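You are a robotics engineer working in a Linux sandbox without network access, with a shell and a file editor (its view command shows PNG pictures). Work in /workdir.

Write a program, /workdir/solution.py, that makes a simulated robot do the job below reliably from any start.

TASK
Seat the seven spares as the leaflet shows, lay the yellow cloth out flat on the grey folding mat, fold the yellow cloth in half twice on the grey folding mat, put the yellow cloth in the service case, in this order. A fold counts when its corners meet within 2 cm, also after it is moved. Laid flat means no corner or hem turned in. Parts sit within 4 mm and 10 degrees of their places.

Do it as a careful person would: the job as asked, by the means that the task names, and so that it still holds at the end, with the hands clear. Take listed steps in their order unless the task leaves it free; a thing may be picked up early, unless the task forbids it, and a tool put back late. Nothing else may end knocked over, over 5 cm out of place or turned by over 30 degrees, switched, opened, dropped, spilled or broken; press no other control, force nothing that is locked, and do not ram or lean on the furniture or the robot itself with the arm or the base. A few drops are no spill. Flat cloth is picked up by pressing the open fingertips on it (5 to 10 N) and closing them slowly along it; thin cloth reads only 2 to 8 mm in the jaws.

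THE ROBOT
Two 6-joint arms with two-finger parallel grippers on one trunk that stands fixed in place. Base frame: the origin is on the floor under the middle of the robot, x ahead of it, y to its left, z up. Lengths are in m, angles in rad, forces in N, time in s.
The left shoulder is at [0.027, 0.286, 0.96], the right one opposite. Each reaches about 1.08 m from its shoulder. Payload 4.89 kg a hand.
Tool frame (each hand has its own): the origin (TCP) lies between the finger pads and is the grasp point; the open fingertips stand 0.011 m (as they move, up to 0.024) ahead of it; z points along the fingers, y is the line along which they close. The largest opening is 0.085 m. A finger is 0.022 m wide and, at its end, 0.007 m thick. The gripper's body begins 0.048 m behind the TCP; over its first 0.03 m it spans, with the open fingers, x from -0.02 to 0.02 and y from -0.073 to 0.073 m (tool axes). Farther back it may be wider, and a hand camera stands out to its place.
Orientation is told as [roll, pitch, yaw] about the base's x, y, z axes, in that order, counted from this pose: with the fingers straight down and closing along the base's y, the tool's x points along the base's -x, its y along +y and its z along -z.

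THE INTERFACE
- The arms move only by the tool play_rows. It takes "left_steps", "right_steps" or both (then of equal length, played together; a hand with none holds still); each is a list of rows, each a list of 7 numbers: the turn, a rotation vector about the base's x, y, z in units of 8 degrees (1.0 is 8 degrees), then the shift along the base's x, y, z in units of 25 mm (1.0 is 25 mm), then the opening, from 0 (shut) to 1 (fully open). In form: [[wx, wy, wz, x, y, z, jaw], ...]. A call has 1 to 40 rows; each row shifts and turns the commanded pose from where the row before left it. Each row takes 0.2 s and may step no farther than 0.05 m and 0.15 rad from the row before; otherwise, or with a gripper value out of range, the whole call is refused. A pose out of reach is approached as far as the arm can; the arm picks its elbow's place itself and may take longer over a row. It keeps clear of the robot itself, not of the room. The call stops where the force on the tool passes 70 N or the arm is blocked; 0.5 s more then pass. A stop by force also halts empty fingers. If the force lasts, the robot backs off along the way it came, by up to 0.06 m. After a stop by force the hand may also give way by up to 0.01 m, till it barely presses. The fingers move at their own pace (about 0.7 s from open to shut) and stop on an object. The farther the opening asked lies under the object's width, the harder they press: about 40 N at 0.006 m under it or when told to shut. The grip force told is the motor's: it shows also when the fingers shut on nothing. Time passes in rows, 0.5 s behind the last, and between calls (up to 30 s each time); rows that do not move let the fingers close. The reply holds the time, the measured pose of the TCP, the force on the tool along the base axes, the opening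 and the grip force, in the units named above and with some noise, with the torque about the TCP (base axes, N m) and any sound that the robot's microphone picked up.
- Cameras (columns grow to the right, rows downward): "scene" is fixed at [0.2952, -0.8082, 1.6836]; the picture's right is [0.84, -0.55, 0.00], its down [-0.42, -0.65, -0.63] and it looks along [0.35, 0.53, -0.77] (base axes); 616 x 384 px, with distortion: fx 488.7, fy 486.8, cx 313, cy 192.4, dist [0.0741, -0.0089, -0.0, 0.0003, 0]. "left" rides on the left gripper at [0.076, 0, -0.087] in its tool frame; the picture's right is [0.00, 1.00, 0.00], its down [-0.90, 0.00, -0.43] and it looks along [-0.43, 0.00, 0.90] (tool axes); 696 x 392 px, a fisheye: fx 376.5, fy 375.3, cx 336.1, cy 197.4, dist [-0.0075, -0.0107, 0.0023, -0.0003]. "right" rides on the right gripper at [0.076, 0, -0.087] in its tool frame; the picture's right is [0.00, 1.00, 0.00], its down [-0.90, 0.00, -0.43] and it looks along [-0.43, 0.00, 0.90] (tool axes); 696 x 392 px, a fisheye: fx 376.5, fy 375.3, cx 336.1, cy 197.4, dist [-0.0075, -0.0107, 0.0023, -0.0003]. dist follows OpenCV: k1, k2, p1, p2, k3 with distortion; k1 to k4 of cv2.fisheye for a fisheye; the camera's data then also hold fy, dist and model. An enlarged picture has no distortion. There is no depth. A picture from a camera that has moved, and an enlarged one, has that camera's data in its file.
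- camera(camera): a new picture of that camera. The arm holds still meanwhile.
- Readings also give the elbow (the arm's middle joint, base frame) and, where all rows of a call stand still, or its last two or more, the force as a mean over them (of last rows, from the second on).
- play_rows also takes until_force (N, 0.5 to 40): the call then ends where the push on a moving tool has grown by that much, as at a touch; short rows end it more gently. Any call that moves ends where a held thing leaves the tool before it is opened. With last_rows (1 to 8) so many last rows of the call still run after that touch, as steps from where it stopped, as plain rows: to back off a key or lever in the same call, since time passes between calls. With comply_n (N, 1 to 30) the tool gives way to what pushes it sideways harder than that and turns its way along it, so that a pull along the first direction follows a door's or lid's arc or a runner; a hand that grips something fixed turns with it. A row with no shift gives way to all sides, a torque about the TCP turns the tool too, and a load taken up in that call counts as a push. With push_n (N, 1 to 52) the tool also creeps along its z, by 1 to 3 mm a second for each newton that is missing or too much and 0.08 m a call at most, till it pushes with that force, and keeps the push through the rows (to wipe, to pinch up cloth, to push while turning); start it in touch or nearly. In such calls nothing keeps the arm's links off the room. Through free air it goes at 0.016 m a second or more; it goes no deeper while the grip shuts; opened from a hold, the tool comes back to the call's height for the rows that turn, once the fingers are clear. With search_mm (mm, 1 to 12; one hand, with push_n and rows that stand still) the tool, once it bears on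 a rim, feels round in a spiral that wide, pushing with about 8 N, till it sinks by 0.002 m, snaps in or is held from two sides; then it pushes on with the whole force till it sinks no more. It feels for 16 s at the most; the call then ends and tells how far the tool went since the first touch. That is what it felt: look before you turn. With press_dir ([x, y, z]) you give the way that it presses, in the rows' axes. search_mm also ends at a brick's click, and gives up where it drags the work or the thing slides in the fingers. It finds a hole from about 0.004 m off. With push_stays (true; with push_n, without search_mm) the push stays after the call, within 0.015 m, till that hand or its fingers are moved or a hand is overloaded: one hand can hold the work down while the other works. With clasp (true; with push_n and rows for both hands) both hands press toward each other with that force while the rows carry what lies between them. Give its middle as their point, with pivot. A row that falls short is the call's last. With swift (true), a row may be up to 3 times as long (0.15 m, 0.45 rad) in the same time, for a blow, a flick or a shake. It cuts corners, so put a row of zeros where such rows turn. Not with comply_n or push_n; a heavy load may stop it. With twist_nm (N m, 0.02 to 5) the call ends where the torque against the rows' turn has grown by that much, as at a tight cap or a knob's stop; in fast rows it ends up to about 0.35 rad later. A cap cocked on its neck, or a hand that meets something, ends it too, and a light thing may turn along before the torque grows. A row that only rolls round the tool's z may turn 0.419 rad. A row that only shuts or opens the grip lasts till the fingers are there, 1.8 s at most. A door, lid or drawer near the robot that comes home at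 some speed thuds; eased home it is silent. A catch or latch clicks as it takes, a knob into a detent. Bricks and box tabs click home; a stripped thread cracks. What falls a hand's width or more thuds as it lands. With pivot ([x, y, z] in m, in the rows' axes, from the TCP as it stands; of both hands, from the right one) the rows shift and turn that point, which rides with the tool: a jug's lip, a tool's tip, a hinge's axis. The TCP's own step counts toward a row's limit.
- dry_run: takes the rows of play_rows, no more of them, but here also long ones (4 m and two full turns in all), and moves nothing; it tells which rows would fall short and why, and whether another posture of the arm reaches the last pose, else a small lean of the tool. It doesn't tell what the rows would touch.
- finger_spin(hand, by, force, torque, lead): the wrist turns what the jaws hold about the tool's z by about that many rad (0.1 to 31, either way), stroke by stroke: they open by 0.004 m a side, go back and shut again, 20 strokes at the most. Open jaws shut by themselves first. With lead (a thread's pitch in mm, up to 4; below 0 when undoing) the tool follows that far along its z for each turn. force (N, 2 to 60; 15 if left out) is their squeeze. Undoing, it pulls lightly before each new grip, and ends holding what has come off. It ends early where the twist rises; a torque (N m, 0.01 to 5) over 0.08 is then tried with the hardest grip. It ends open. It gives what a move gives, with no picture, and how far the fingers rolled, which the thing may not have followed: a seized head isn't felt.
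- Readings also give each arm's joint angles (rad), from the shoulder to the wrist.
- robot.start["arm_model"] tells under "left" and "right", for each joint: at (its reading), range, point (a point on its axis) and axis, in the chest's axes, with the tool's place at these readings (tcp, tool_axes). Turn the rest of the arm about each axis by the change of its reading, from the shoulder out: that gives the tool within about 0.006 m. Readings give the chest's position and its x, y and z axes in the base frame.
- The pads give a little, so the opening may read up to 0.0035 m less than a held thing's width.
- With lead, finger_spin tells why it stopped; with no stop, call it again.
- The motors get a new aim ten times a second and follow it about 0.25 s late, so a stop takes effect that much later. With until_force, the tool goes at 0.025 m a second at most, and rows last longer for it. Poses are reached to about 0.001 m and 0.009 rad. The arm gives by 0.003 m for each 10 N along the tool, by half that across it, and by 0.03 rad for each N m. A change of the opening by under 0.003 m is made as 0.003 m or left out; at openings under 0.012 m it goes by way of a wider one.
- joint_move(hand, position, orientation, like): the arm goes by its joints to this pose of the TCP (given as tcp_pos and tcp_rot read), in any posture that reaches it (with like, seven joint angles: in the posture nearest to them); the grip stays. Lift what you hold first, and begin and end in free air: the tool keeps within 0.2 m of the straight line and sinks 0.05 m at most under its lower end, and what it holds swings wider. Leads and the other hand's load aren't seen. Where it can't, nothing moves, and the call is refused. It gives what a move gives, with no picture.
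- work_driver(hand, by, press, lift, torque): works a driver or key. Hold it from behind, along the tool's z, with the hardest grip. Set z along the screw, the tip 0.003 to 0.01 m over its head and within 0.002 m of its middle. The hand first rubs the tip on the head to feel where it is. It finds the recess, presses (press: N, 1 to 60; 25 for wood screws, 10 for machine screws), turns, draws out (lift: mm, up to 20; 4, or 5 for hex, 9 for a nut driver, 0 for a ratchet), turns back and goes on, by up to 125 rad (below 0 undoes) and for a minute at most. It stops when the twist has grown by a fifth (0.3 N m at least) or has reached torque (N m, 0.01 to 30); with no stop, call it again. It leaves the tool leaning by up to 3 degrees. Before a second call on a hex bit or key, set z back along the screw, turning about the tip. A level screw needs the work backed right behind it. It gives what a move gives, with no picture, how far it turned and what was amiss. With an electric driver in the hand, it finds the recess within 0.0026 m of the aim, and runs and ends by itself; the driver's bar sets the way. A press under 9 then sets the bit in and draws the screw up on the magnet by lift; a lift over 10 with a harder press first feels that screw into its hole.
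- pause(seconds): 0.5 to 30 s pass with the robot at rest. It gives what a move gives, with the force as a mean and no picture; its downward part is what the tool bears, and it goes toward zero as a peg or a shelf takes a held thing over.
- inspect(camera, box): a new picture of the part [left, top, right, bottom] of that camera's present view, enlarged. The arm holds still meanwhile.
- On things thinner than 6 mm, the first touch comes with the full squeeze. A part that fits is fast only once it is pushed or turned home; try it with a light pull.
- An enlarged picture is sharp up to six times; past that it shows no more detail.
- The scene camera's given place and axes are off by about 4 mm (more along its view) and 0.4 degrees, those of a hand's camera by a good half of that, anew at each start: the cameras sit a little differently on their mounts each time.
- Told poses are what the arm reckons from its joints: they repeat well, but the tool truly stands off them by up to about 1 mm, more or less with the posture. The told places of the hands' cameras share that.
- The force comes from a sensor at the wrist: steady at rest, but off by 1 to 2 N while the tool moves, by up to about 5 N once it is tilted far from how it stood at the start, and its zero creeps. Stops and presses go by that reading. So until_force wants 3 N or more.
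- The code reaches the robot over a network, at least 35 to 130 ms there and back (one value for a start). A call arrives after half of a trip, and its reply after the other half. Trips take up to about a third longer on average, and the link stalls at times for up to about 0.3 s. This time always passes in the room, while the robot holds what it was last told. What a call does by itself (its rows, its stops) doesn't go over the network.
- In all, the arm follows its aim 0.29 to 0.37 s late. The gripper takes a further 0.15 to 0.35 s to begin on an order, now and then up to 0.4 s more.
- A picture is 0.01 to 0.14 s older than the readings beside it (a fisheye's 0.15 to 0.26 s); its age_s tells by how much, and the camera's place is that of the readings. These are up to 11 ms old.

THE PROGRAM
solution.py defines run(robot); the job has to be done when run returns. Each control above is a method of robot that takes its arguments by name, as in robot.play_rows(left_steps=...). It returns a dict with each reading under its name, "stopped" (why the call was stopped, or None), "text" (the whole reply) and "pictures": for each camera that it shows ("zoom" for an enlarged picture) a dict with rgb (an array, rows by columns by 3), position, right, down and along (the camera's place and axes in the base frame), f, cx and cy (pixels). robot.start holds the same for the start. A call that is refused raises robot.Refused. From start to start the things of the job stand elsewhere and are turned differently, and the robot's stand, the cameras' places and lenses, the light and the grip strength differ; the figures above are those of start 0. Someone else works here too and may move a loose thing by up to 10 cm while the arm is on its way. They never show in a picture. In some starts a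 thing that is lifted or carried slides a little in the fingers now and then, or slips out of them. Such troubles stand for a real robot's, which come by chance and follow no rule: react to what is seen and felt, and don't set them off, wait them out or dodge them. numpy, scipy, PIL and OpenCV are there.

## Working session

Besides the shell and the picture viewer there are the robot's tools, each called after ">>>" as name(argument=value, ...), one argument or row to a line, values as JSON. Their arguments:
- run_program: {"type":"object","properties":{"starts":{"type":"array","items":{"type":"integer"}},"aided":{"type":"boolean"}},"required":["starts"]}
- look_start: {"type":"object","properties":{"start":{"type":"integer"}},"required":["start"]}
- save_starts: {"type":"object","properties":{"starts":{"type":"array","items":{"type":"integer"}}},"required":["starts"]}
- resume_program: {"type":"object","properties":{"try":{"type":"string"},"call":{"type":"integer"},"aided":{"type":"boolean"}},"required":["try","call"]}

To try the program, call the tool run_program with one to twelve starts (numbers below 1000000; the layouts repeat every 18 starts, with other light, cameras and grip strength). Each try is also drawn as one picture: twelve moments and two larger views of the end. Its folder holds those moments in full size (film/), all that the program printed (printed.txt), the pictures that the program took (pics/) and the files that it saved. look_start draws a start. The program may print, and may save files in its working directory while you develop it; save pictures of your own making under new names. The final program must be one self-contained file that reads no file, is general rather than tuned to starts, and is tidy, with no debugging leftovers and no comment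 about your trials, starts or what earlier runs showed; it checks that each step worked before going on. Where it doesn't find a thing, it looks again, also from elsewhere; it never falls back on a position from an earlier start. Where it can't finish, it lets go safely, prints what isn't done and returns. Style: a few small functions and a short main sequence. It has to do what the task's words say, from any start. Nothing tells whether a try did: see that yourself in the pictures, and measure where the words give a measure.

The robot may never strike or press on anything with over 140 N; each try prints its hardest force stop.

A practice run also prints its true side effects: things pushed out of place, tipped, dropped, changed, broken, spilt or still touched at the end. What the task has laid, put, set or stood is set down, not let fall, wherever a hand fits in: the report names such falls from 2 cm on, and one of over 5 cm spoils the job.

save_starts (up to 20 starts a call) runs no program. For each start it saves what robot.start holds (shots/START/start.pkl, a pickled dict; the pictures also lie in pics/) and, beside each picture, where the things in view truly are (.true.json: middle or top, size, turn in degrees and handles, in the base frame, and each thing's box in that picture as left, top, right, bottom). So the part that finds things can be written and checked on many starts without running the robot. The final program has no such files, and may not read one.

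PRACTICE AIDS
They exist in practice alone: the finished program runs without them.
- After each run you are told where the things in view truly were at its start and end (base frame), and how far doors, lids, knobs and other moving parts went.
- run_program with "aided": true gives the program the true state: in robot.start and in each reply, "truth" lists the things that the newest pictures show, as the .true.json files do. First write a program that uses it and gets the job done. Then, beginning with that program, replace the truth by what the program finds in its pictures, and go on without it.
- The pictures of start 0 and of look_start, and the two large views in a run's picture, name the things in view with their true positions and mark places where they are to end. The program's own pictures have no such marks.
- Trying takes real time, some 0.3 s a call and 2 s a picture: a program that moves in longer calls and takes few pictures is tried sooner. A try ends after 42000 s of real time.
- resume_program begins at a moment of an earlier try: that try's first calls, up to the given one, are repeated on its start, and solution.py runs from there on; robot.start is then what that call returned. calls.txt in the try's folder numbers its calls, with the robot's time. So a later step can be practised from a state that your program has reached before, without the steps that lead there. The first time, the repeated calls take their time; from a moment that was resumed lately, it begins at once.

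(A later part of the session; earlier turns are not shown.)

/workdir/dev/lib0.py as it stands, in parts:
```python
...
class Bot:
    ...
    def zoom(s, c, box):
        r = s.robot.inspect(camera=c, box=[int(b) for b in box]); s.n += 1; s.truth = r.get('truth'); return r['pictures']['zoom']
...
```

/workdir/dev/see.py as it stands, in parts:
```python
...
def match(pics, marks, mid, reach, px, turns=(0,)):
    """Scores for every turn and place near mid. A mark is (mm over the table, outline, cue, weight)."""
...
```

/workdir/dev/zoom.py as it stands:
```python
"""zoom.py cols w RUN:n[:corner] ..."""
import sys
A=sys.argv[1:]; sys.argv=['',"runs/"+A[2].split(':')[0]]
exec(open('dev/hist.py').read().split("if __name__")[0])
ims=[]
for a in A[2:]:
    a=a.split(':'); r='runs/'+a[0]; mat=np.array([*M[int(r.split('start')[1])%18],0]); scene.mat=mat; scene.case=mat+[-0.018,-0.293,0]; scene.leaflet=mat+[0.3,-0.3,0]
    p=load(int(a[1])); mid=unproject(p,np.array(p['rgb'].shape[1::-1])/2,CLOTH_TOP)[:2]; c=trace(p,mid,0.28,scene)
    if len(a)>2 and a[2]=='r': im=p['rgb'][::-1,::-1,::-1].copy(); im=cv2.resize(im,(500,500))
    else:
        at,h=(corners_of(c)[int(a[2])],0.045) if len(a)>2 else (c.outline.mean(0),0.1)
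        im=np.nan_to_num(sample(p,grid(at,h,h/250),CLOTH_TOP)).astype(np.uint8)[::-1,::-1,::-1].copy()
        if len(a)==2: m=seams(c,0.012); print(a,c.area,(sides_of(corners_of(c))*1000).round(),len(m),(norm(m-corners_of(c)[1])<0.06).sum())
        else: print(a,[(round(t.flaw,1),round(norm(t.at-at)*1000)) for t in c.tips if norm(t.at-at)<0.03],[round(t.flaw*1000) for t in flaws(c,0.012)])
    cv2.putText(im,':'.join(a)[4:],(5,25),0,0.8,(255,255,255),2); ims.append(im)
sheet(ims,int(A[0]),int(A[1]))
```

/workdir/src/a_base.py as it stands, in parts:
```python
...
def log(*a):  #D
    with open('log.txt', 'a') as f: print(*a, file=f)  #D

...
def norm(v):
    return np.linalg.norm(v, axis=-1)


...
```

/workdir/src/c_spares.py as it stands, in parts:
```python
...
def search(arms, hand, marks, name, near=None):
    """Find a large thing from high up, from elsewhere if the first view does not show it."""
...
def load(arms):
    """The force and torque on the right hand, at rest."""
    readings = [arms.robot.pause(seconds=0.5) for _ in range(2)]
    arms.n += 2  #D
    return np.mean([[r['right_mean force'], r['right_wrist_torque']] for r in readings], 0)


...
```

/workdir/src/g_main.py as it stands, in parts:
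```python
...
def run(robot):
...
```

View /tmp/b.png

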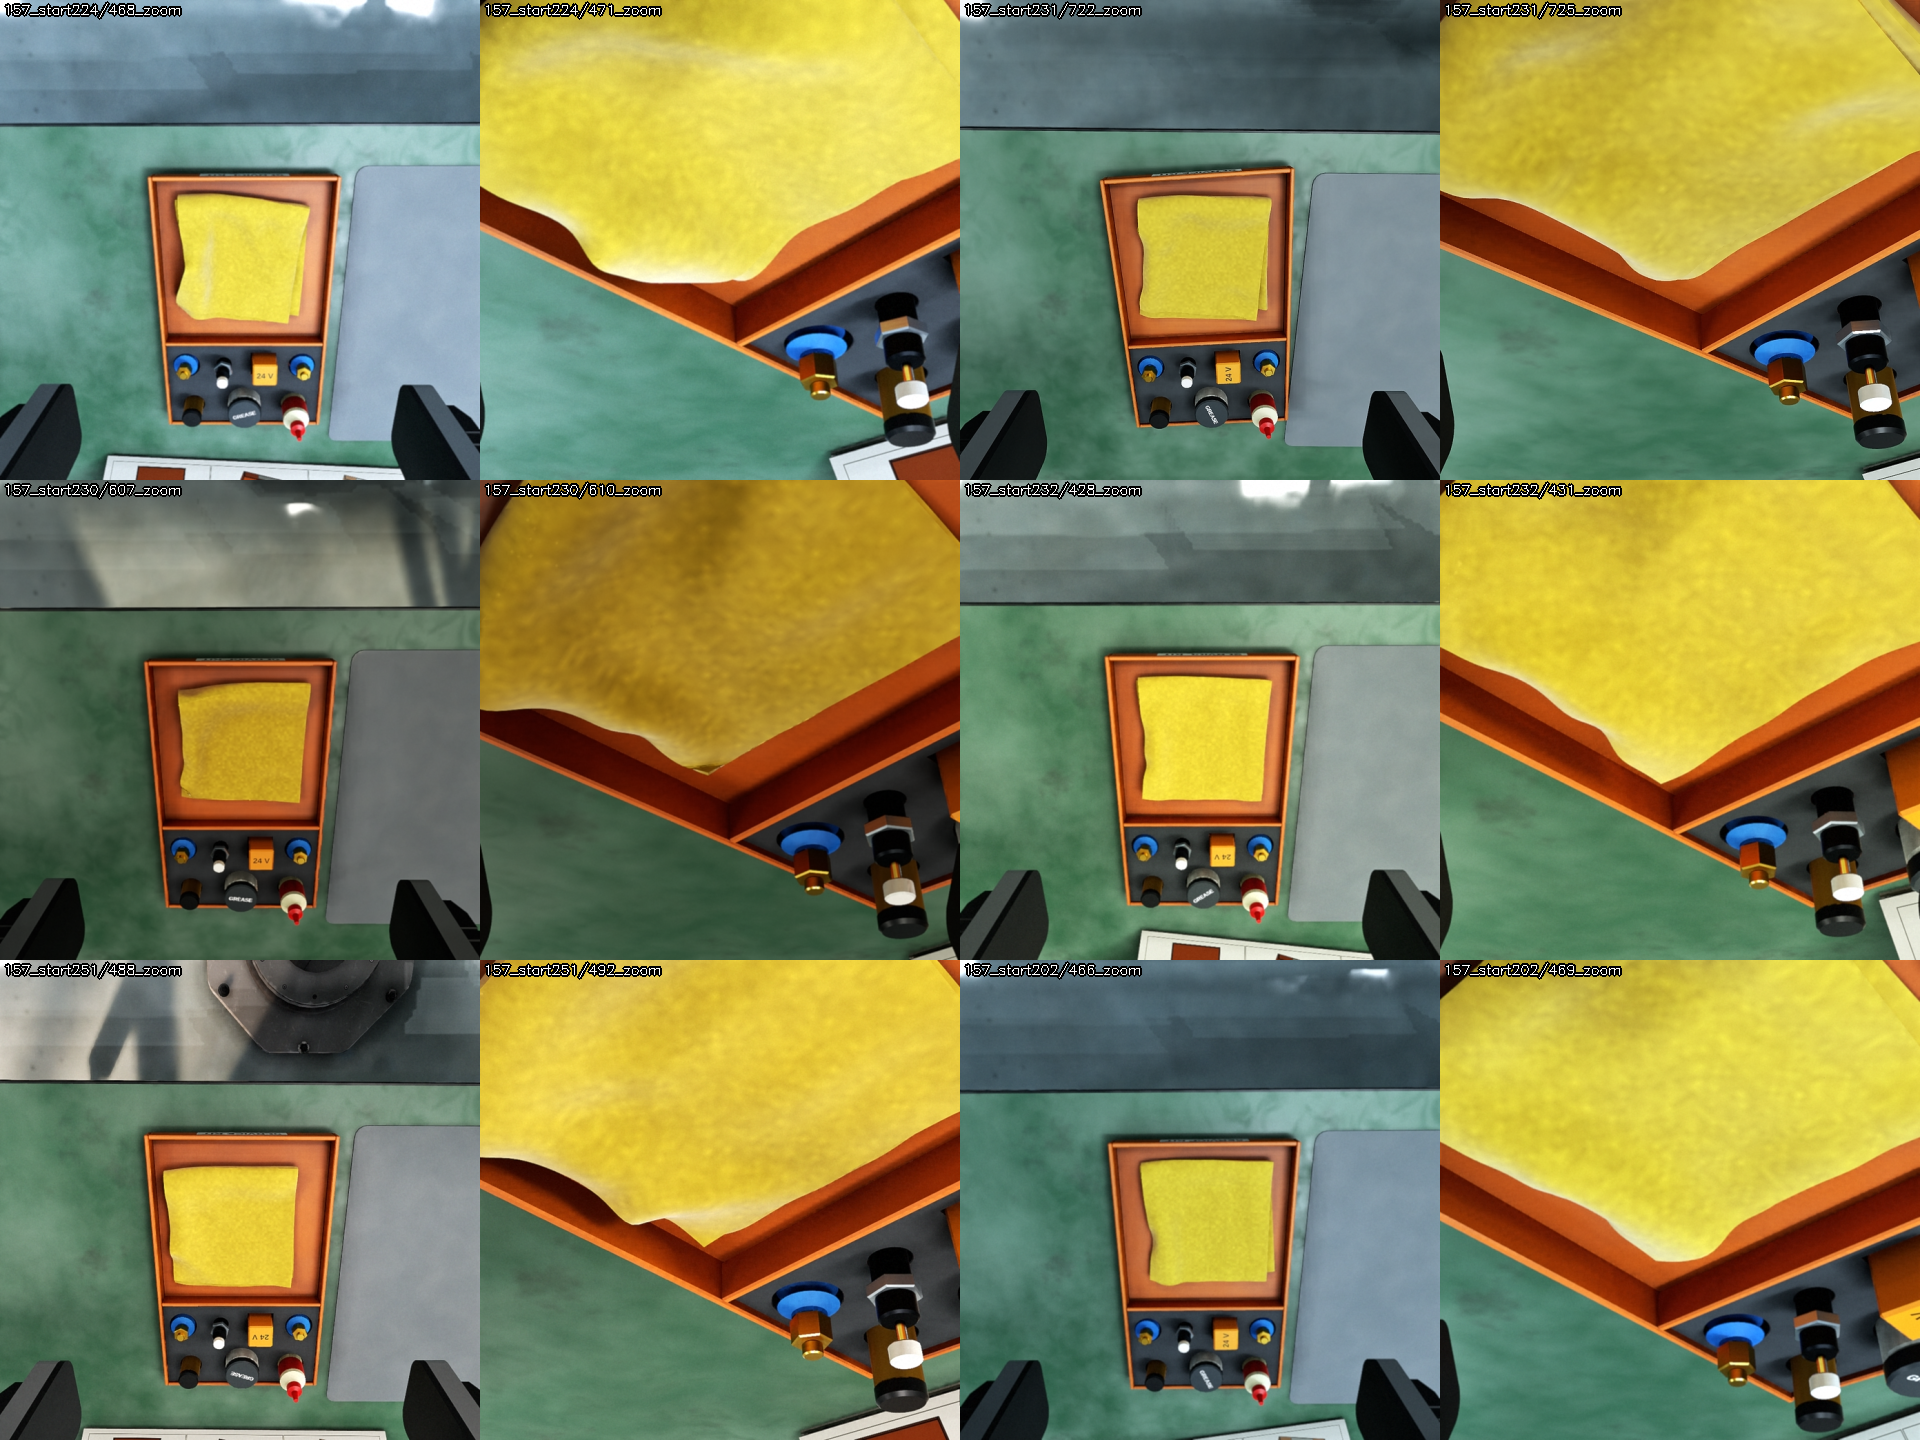

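View /tmp/c.png

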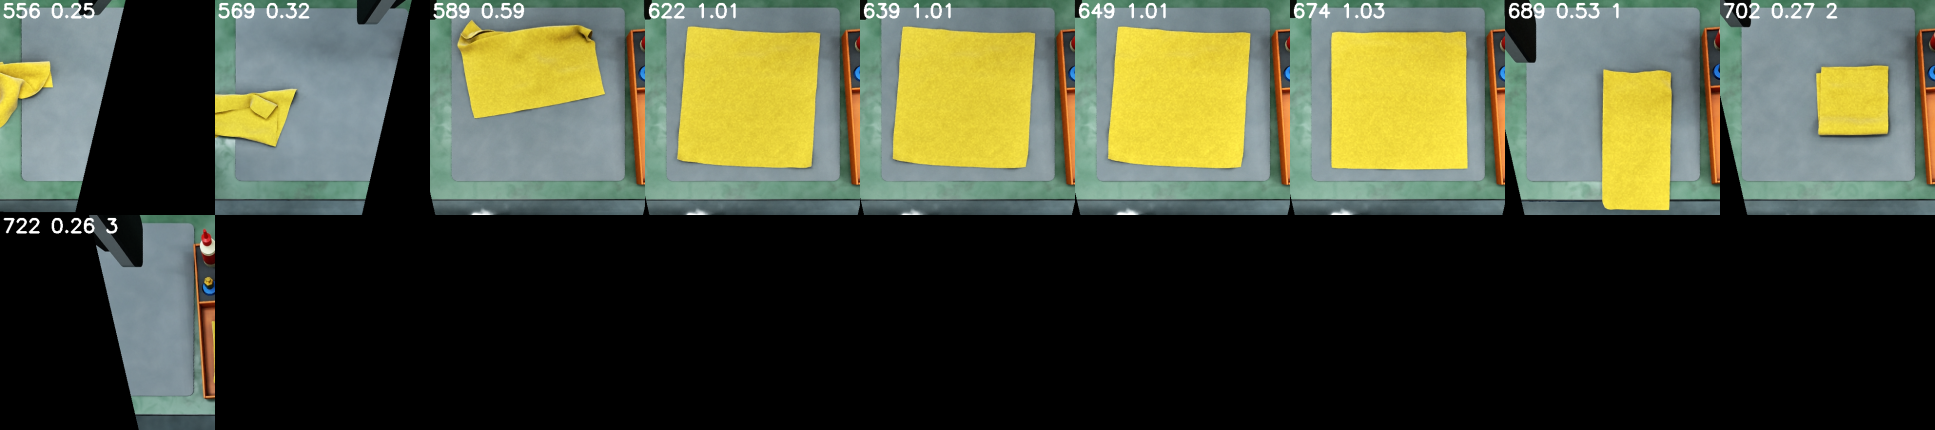

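View /tmp/a.png

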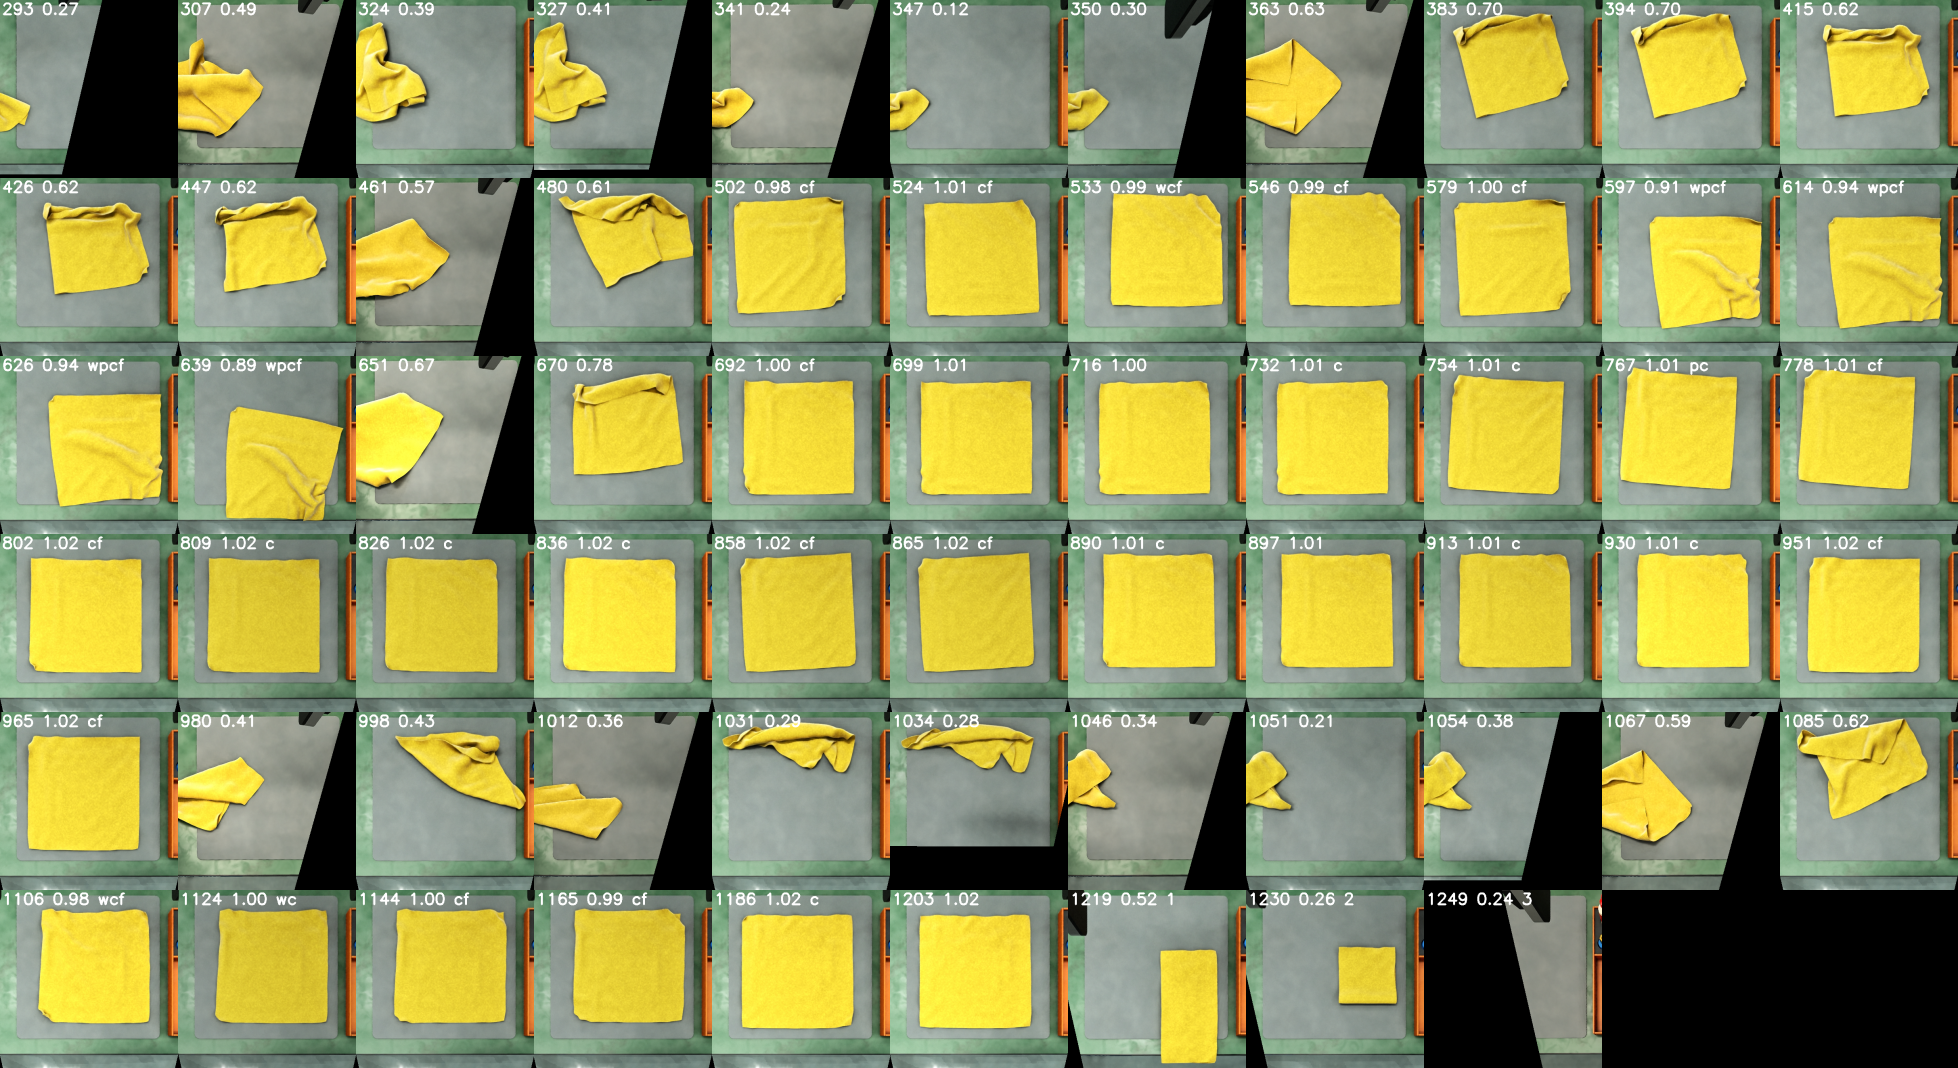

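```bash
cd /workdir; cat > dev/f2.py <<'EOF'
import glob,re,numpy as np,sys
for f in sorted(glob.glob('runs/14[4-9]_*/log.txt')+glob.glob('runs/15[0-9]_*/log.txt')+glob.glob('runs/16*/log.txt'),key=lambda f:int(f.split('start')[1].split('/')[0])%18):
    if int(f[5:8])<int(sys.argv[1]): continue
    C=None; st={}; w=[]
    for l in open(f):
        m=re.match(r'   cloth (\d+) (\w+) area (\S+) \S+ (\[.*)',l)
        if m: C=np.array(eval(m[4])); n=m[1]
        m=re.search(r'faces(\d+) .*w=(\S+)',l)
        if m: w=(w+[float(m[2])*1000])[-2:]; sl=m[1]
        if l.startswith('FOLD1'): st={'1':C}; near=np.argsort(C[:,0])[:2]; far=np.argsort(C[:,0])[2:]; n1=n
        if l.startswith(('FOLD2','STOW ')) and st:
            d=(C[near].mean(0)-C[far].mean(0))*1000; C1=st['1']
            if l[0]=='F': print('\n%-13s L%-2d %3s sl%s w%s skew %+3.0f | F2 %-4s dx %+3.0f dy %+3.0f far moved %+3.0f'%(f[5:-8],int(f.split('start')[1].split('/')[0])%18,n1,sl,np.round(w,1),(C1[far].mean(0)-C1[near].mean(0))[1]*1000,l.split()[1],d[0],d[1],(C[far].mean(0)-C1[far].mean(0))[1]*1000),end='')
            else: print(' | stow dx %+3.0f dy %+3.0f'%tuple(d[:2]),end='')
            print(' gap %2.0f'%(np.linalg.norm(C[:,None]-C,axis=2).max()*1000),end='')
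print()
EOF
python3 dev/f2.py 144; python3 - <<'EOF'
import subprocess,glob,json
A=[]
for s in 224,231,202,232,198:
    z=sorted(int(f.split('/')[-1].split('_')[0]) for f in glob.glob('runs/157_start%d/pics/*_zoom.json'%s))
    top=[n for n in z if abs(json.load(open('runs/157_start%d/pics/%03d_zoom.json'%(s,n)))['position'][2]-1.2275)<0.016]
    print(s,top[-4:]); A+=['157_start%d:%d:0'%(s,top[-3]),'157_start%d:%d:3'%(s,top[-3]),'157_start%d:%d:1'%(s,top[-3]),'157_start%d:%d'%(s,top[-2]),'157_start%d:%d'%(s,top[-1])]
subprocess.run(['python3','dev/zoom.py','5','330']+A)
EOF
```

```text
147_start162  L0  394 sl45 w[2.7 2.7] skew  +0 | F2 2    dx  +7 dy  +2 far moved  -1 gap 11 | stow dx  +5 dy  -4 gap 12
144_start145  L1  220 sl60 w[2.5 2.5] skew  -0 | F2 2    dx  +3 dy  -1 far moved  -0 gap 16 | stow dx  +5 dy  +1 gap 22
147_start163  L1  524 sl60 w[2.3 2.3] skew  -1 | F2 2    dx  +2 dy  +0 far moved  +1 gap 13 | stow dx  +3 dy  +0 gap 17
156_start1    L1  289 sl60 w[2.3 2.3] skew  -2 | F2 2    dx  +4 dy  +2 far moved  +0 gap 12 | stow dx  +6 dy  -3 gap 10
147_start164  L2  423 sl35 w[2.4 2.4] skew  -2 | F2 2    dx  +8 dy  +1 far moved  -1 gap 10 | stow dx  +6 dy  -2 gap 10
156_start2    L2  171 sl40 w[2.4 2.4] skew  +8 | F2 None dx +17 dy  -5 far moved  -2 gap 26
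152_start20   L2  192 sl40 w[2.2 2.2] skew  +1 | F2 2    dx +10 dy  +0 far moved  -1 gap 12 | stow dx +11 dy  -3 gap 18
144_start147  L3  186 sl60 w[2.7 2.4] skew  +1 | F2 2    dx  +1 dy  +1 far moved  -1 gap 11 | stow dx  +2 dy  -3 gap 21
147_start165  L3  434 sl60 w[2.4 2.4] skew  +3 | F2 2    dx  -1 dy  -3 far moved  +2 gap 10 | stow dx  -1 dy  -1 gap  9
156_start3    L3  161 sl60 w[2.5 2.5] skew  +2 | F2 2    dx  +1 dy  -1 far moved  +0 gap  8 | stow dx  +3 dy  +1 gap  9
144_start148  L4  279 sl60 w[2.7 2.4] skew  +1 | F2 2    dx  +0 dy  -1 far moved  +1 gap  9 | stow dx  +3 dy  -1 gap 11
144_start149  L5  250 sl45 w[2.4 1.6] skew  -7 | F2 2    dx -13 dy  +6 far moved  +0 gap 38 | stow dx  -9 dy +11 gap 40
147_start168  L6  417 sl60 w[2.4 2.4] skew  -1 | F2 2    dx  -1 dy  -2 far moved  +1 gap 14 | stow dx  -1 dy  -3 gap 13
156_start6    L6  215 sl60 w[2.3 2.3] skew  -2 | F2 2    dx  -1 dy  -4 far moved  +0 gap 10 | stow dx  -4 dy  -4 gap 15
144_start151  L7  194 sl60 w[2.3 2.3] skew  +2 | F2 2    dx  -8 dy  -9 far moved  +1 gap 17 | stow dx  -4 dy  -9 gap 17
144_start152  L8  210 sl60 w[2.4 2.4] skew  +6 | F2 2    dx  -1 dy  -6 far moved  +1 gap 13 | stow dx  -2 dy  -5 gap 18
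147_start170  L8  636 sl60 w[2.4 2.4] skew  +4 | F2 2    dx  +0 dy  -4 far moved  +2 gap 13 | stow dx  -1 dy  -4 gap 14
156_start9    L9  187 sl52 w[2.7 2.3] skew  +0 | F2 2    dx  -1 dy  -2 far moved  +1 gap  7 | stow dx  +0 dy  +1 gap  6
147_start172  L10 448 sl45 w[2.5 2.5] skew  +0 | F2 2    dx  +2 dy  -2 far moved  -1 gap 10 | stow dx  +0 dy  -3 gap  9
147_start173  L11 518 sl45 w[2.3 2.3] skew  -4 | F2 2    dx  -6 dy  +4 far moved  +0 gap 16 | stow dx  -4 dy  +5 gap 16
147_start174  L12 394 sl60 w[2.5 2.5] skew  +1 | F2 2    dx  +4 dy  +0 far moved  +0 gap  7 | stow dx  +1 dy  -7 gap 11
144_start157  L13 224 sl60 w[2.7 2.3] skew  +3 | F2 2    dx  +0 dy  -3 far moved  +1 gap 13 | stow dx  -1 dy  -3 gap 14
147_start175  L13 487 sl60 w[2.3 2.9] skew  +0 | F2 2    dx  +1 dy  +1 far moved  +0 gap 13 | stow dx  +0 dy  -4 gap 13
156_start211  L13 194 sl60 w[2.3 2.3] skew  -4 | F2 2    dx  +4 dy  +4 far moved  +0 gap 12 | stow dx  +3 dy  -3 gap 15
144_start158  L14 402 sl45 w[2.9 2.3] skew  -3 | F2 None dx  +4 dy  +5 far moved  -1 gap 23
147_start176  L14 780 sl45 w[2.7 2.4] skew  -3 | F2 2    dx  +0 dy  +2 far moved  +0 gap 14 | stow dx +11 dy  +2 gap 20
152_start32   L14 269 sl48 w[2.5 2.5] skew  -1 | F2 2    dx  +5 dy  +2 far moved  -1 gap 11 | stow dx  +6 dy  +2 gap 11
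156_start14   L14 273 sl48 w[2.3 2.3] skew  -2 | F2 None dx  +4 dy  +1 far moved  -1 gap  9
144_start160  L16 240 sl60 w[2.4 2.4] skew  +1 | F2 2    dx  +2 dy  -2 far moved  +0 gap  8 | stow dx  +3 dy  -1 gap 10
156_start214  L16 187 sl60 w[2.5 2.5] skew  -2 | F2 None dx  +1 dy  +0 far moved  +1 gap  9
147_start179  L17 587 sl5 w[10.9  2.8] skew  +0 | F2 1    dx -261 dy  +0 far moved  +2 gap 272
147_start179  L17 587 sl5 w[6.6 3.8] skew  +0 | F2 None dx -252 dy  +8 far moved  -3 gap 262
152_start53   L17 244 sl28 w[2.4 2.4] skew  -2 | F2 2    dx  +9 dy  +5 far moved  -1 gap 13 | stow dx +10 dy  +2 gap 12
151_start17   L17 254 sl25 w[2.8 3.6] skew  -1 | F2 None dx  +9 dy  +3 far moved  -3 gap 28
152_start179  L17 308 sl28 w[2.4 2.4] skew  -6 | F2 2    dx +16 dy  +8 far moved  -3 gap 24 | stow dx +14 dy  +1 gap 19
151_start71   L17 250 sl25 w[2.5 2.5] skew  -0 | F2 2    dx  +7 dy  +0 far moved  -1 gap 13 | stow dx  +5 dy  +2 gap 12
151_start179  L17 230 sl25 w[2.4 8.8] skew  +8 | F2 None dx -261 dy  -4 far moved  +0 gap 263
156_start35   L17 280 sl28 w[2.3 2.3] skew  -3 | F2 None dx  +8 dy  +2 far moved  +0 gap 10
152_start161  L17 315 sl28 w[2.6 2.6] skew  +1 | F2 2    dx  +4 dy  -7 far moved  +1 gap 14 | stow dx  +5 dy  -1 gap  9
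151_start89   L17 291 sl25 w[3.6 2.4] skew  -0 | F2 None dx +50 dy  +6 far moved +14 gap 77
151_start125  L17 211 sl25 w[2.4 3.2] skew  +2 | F2 None dx +33 dy +12 far moved -12 gap 61
156_start233  L17 233 sl28 w[2.4 2.4] skew  -6 | F2 None dx  +4 dy  +5 far moved  -1 gap 21
151_start143  L17 308 sl25 w[11.6  2.9] skew  -2 | F2 1    dx -272 dy  +7 far moved  -3 gap 279
151_start143  L17 308 sl25 w[6.4 4.3] skew  -2 | F2 None dx -250 dy +19 far moved  -8 gap 274
151_start107  L17 350 sl25 w[2.4 2.4] skew  -1 | F2 2    dx  +6 dy  -1 far moved  -1 gap 13 | stow dx  +6 dy  +3 gap 13
156_start17   L17 219 sl28 w[2.8 2.8] skew  -0 | F2 2    dx +11 dy  -1 far moved  +0 gap 16 | stow dx +13 dy  -5 gap 19
151_start215  L17 201 sl25 w[2.4 2.4] skew  -4 | F2 2    dx +10 dy  +4 far moved  -2 gap 20 | stow dx  +8 dy  -3 gap 15
['157_start224', '436', '0'] [(np.float64(0.6), 4)] [19]
['157_start224', '436', '3'] [(np.float64(0.6), 3)] [19]
['157_start224', '436', '1'] [(np.float64(2.4), 10)] [19]
['157_start224', '448'] 0.2648102911981028 [142. 144. 139. 138.] 0 0
['157_start224', '468'] 0.2531736797910066 [144. 138. 136. 135.] 0 0
['157_start231', '689', '0'] [(np.float64(0.5), 2)] []
['157_start231', '689', '3'] [(np.float64(2.2), 9)] []
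['157_start231', '689', '1'] [(np.float64(0.8), 6)] []
['157_start231', '702'] 0.26606325264052044 [140. 147. 138. 141.] 0 0
['157_start231', '722'] 0.2599034098148583 [140. 141. 140. 136.] 0 0
['157_start202', '434', '0'] [(np.float64(0.5), 3)] []
['157_start202', '434', '3'] [(np.float64(0.6), 1)] []
['157_start202', '434', '1'] [(np.float64(0.5), 4)] []
['157_start202', '446'] 0.26505412537649975 [143. 141. 139. 139.] 0 0
['157_start202', '466'] 0.2641342559878466 [146. 140. 139. 138.] 0 0
['157_start232', '395', '0'] [(np.float64(0.5), 4)] []
['157_start232', '395', '3'] [(np.float64(0.6), 0)] []
['157_start232', '395', '1'] [(np.float64(0.7), 4)] []
['157_start232', '407'] 0.26363108415349956 [140. 142. 139. 139.] 0 0
['157_start232', '428'] 0.26075951017318344 [144. 134. 140. 138.] 0 0
['157_start198', '393', '0'] [(np.float64(0.4), 2)] []
['157_start198', '393', '3'] [(np.float64(0.7), 2)] []
['157_start198', '393', '1'] [(np.float64(0.7), 2)] []
['157_start198', '408'] 0.26901465756914866 [142. 145. 138. 141.] 0 0
['157_start198', '428'] 0.2582247718940707 [138. 141. 137. 137.] 0 0
224 [419, 436, 448, 468]
231 [674, 689, 702, 722]
202 [418, 434, 446, 466]
232 [380, 395, 407, 428]
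198 [378, 393, 408, 428]
```

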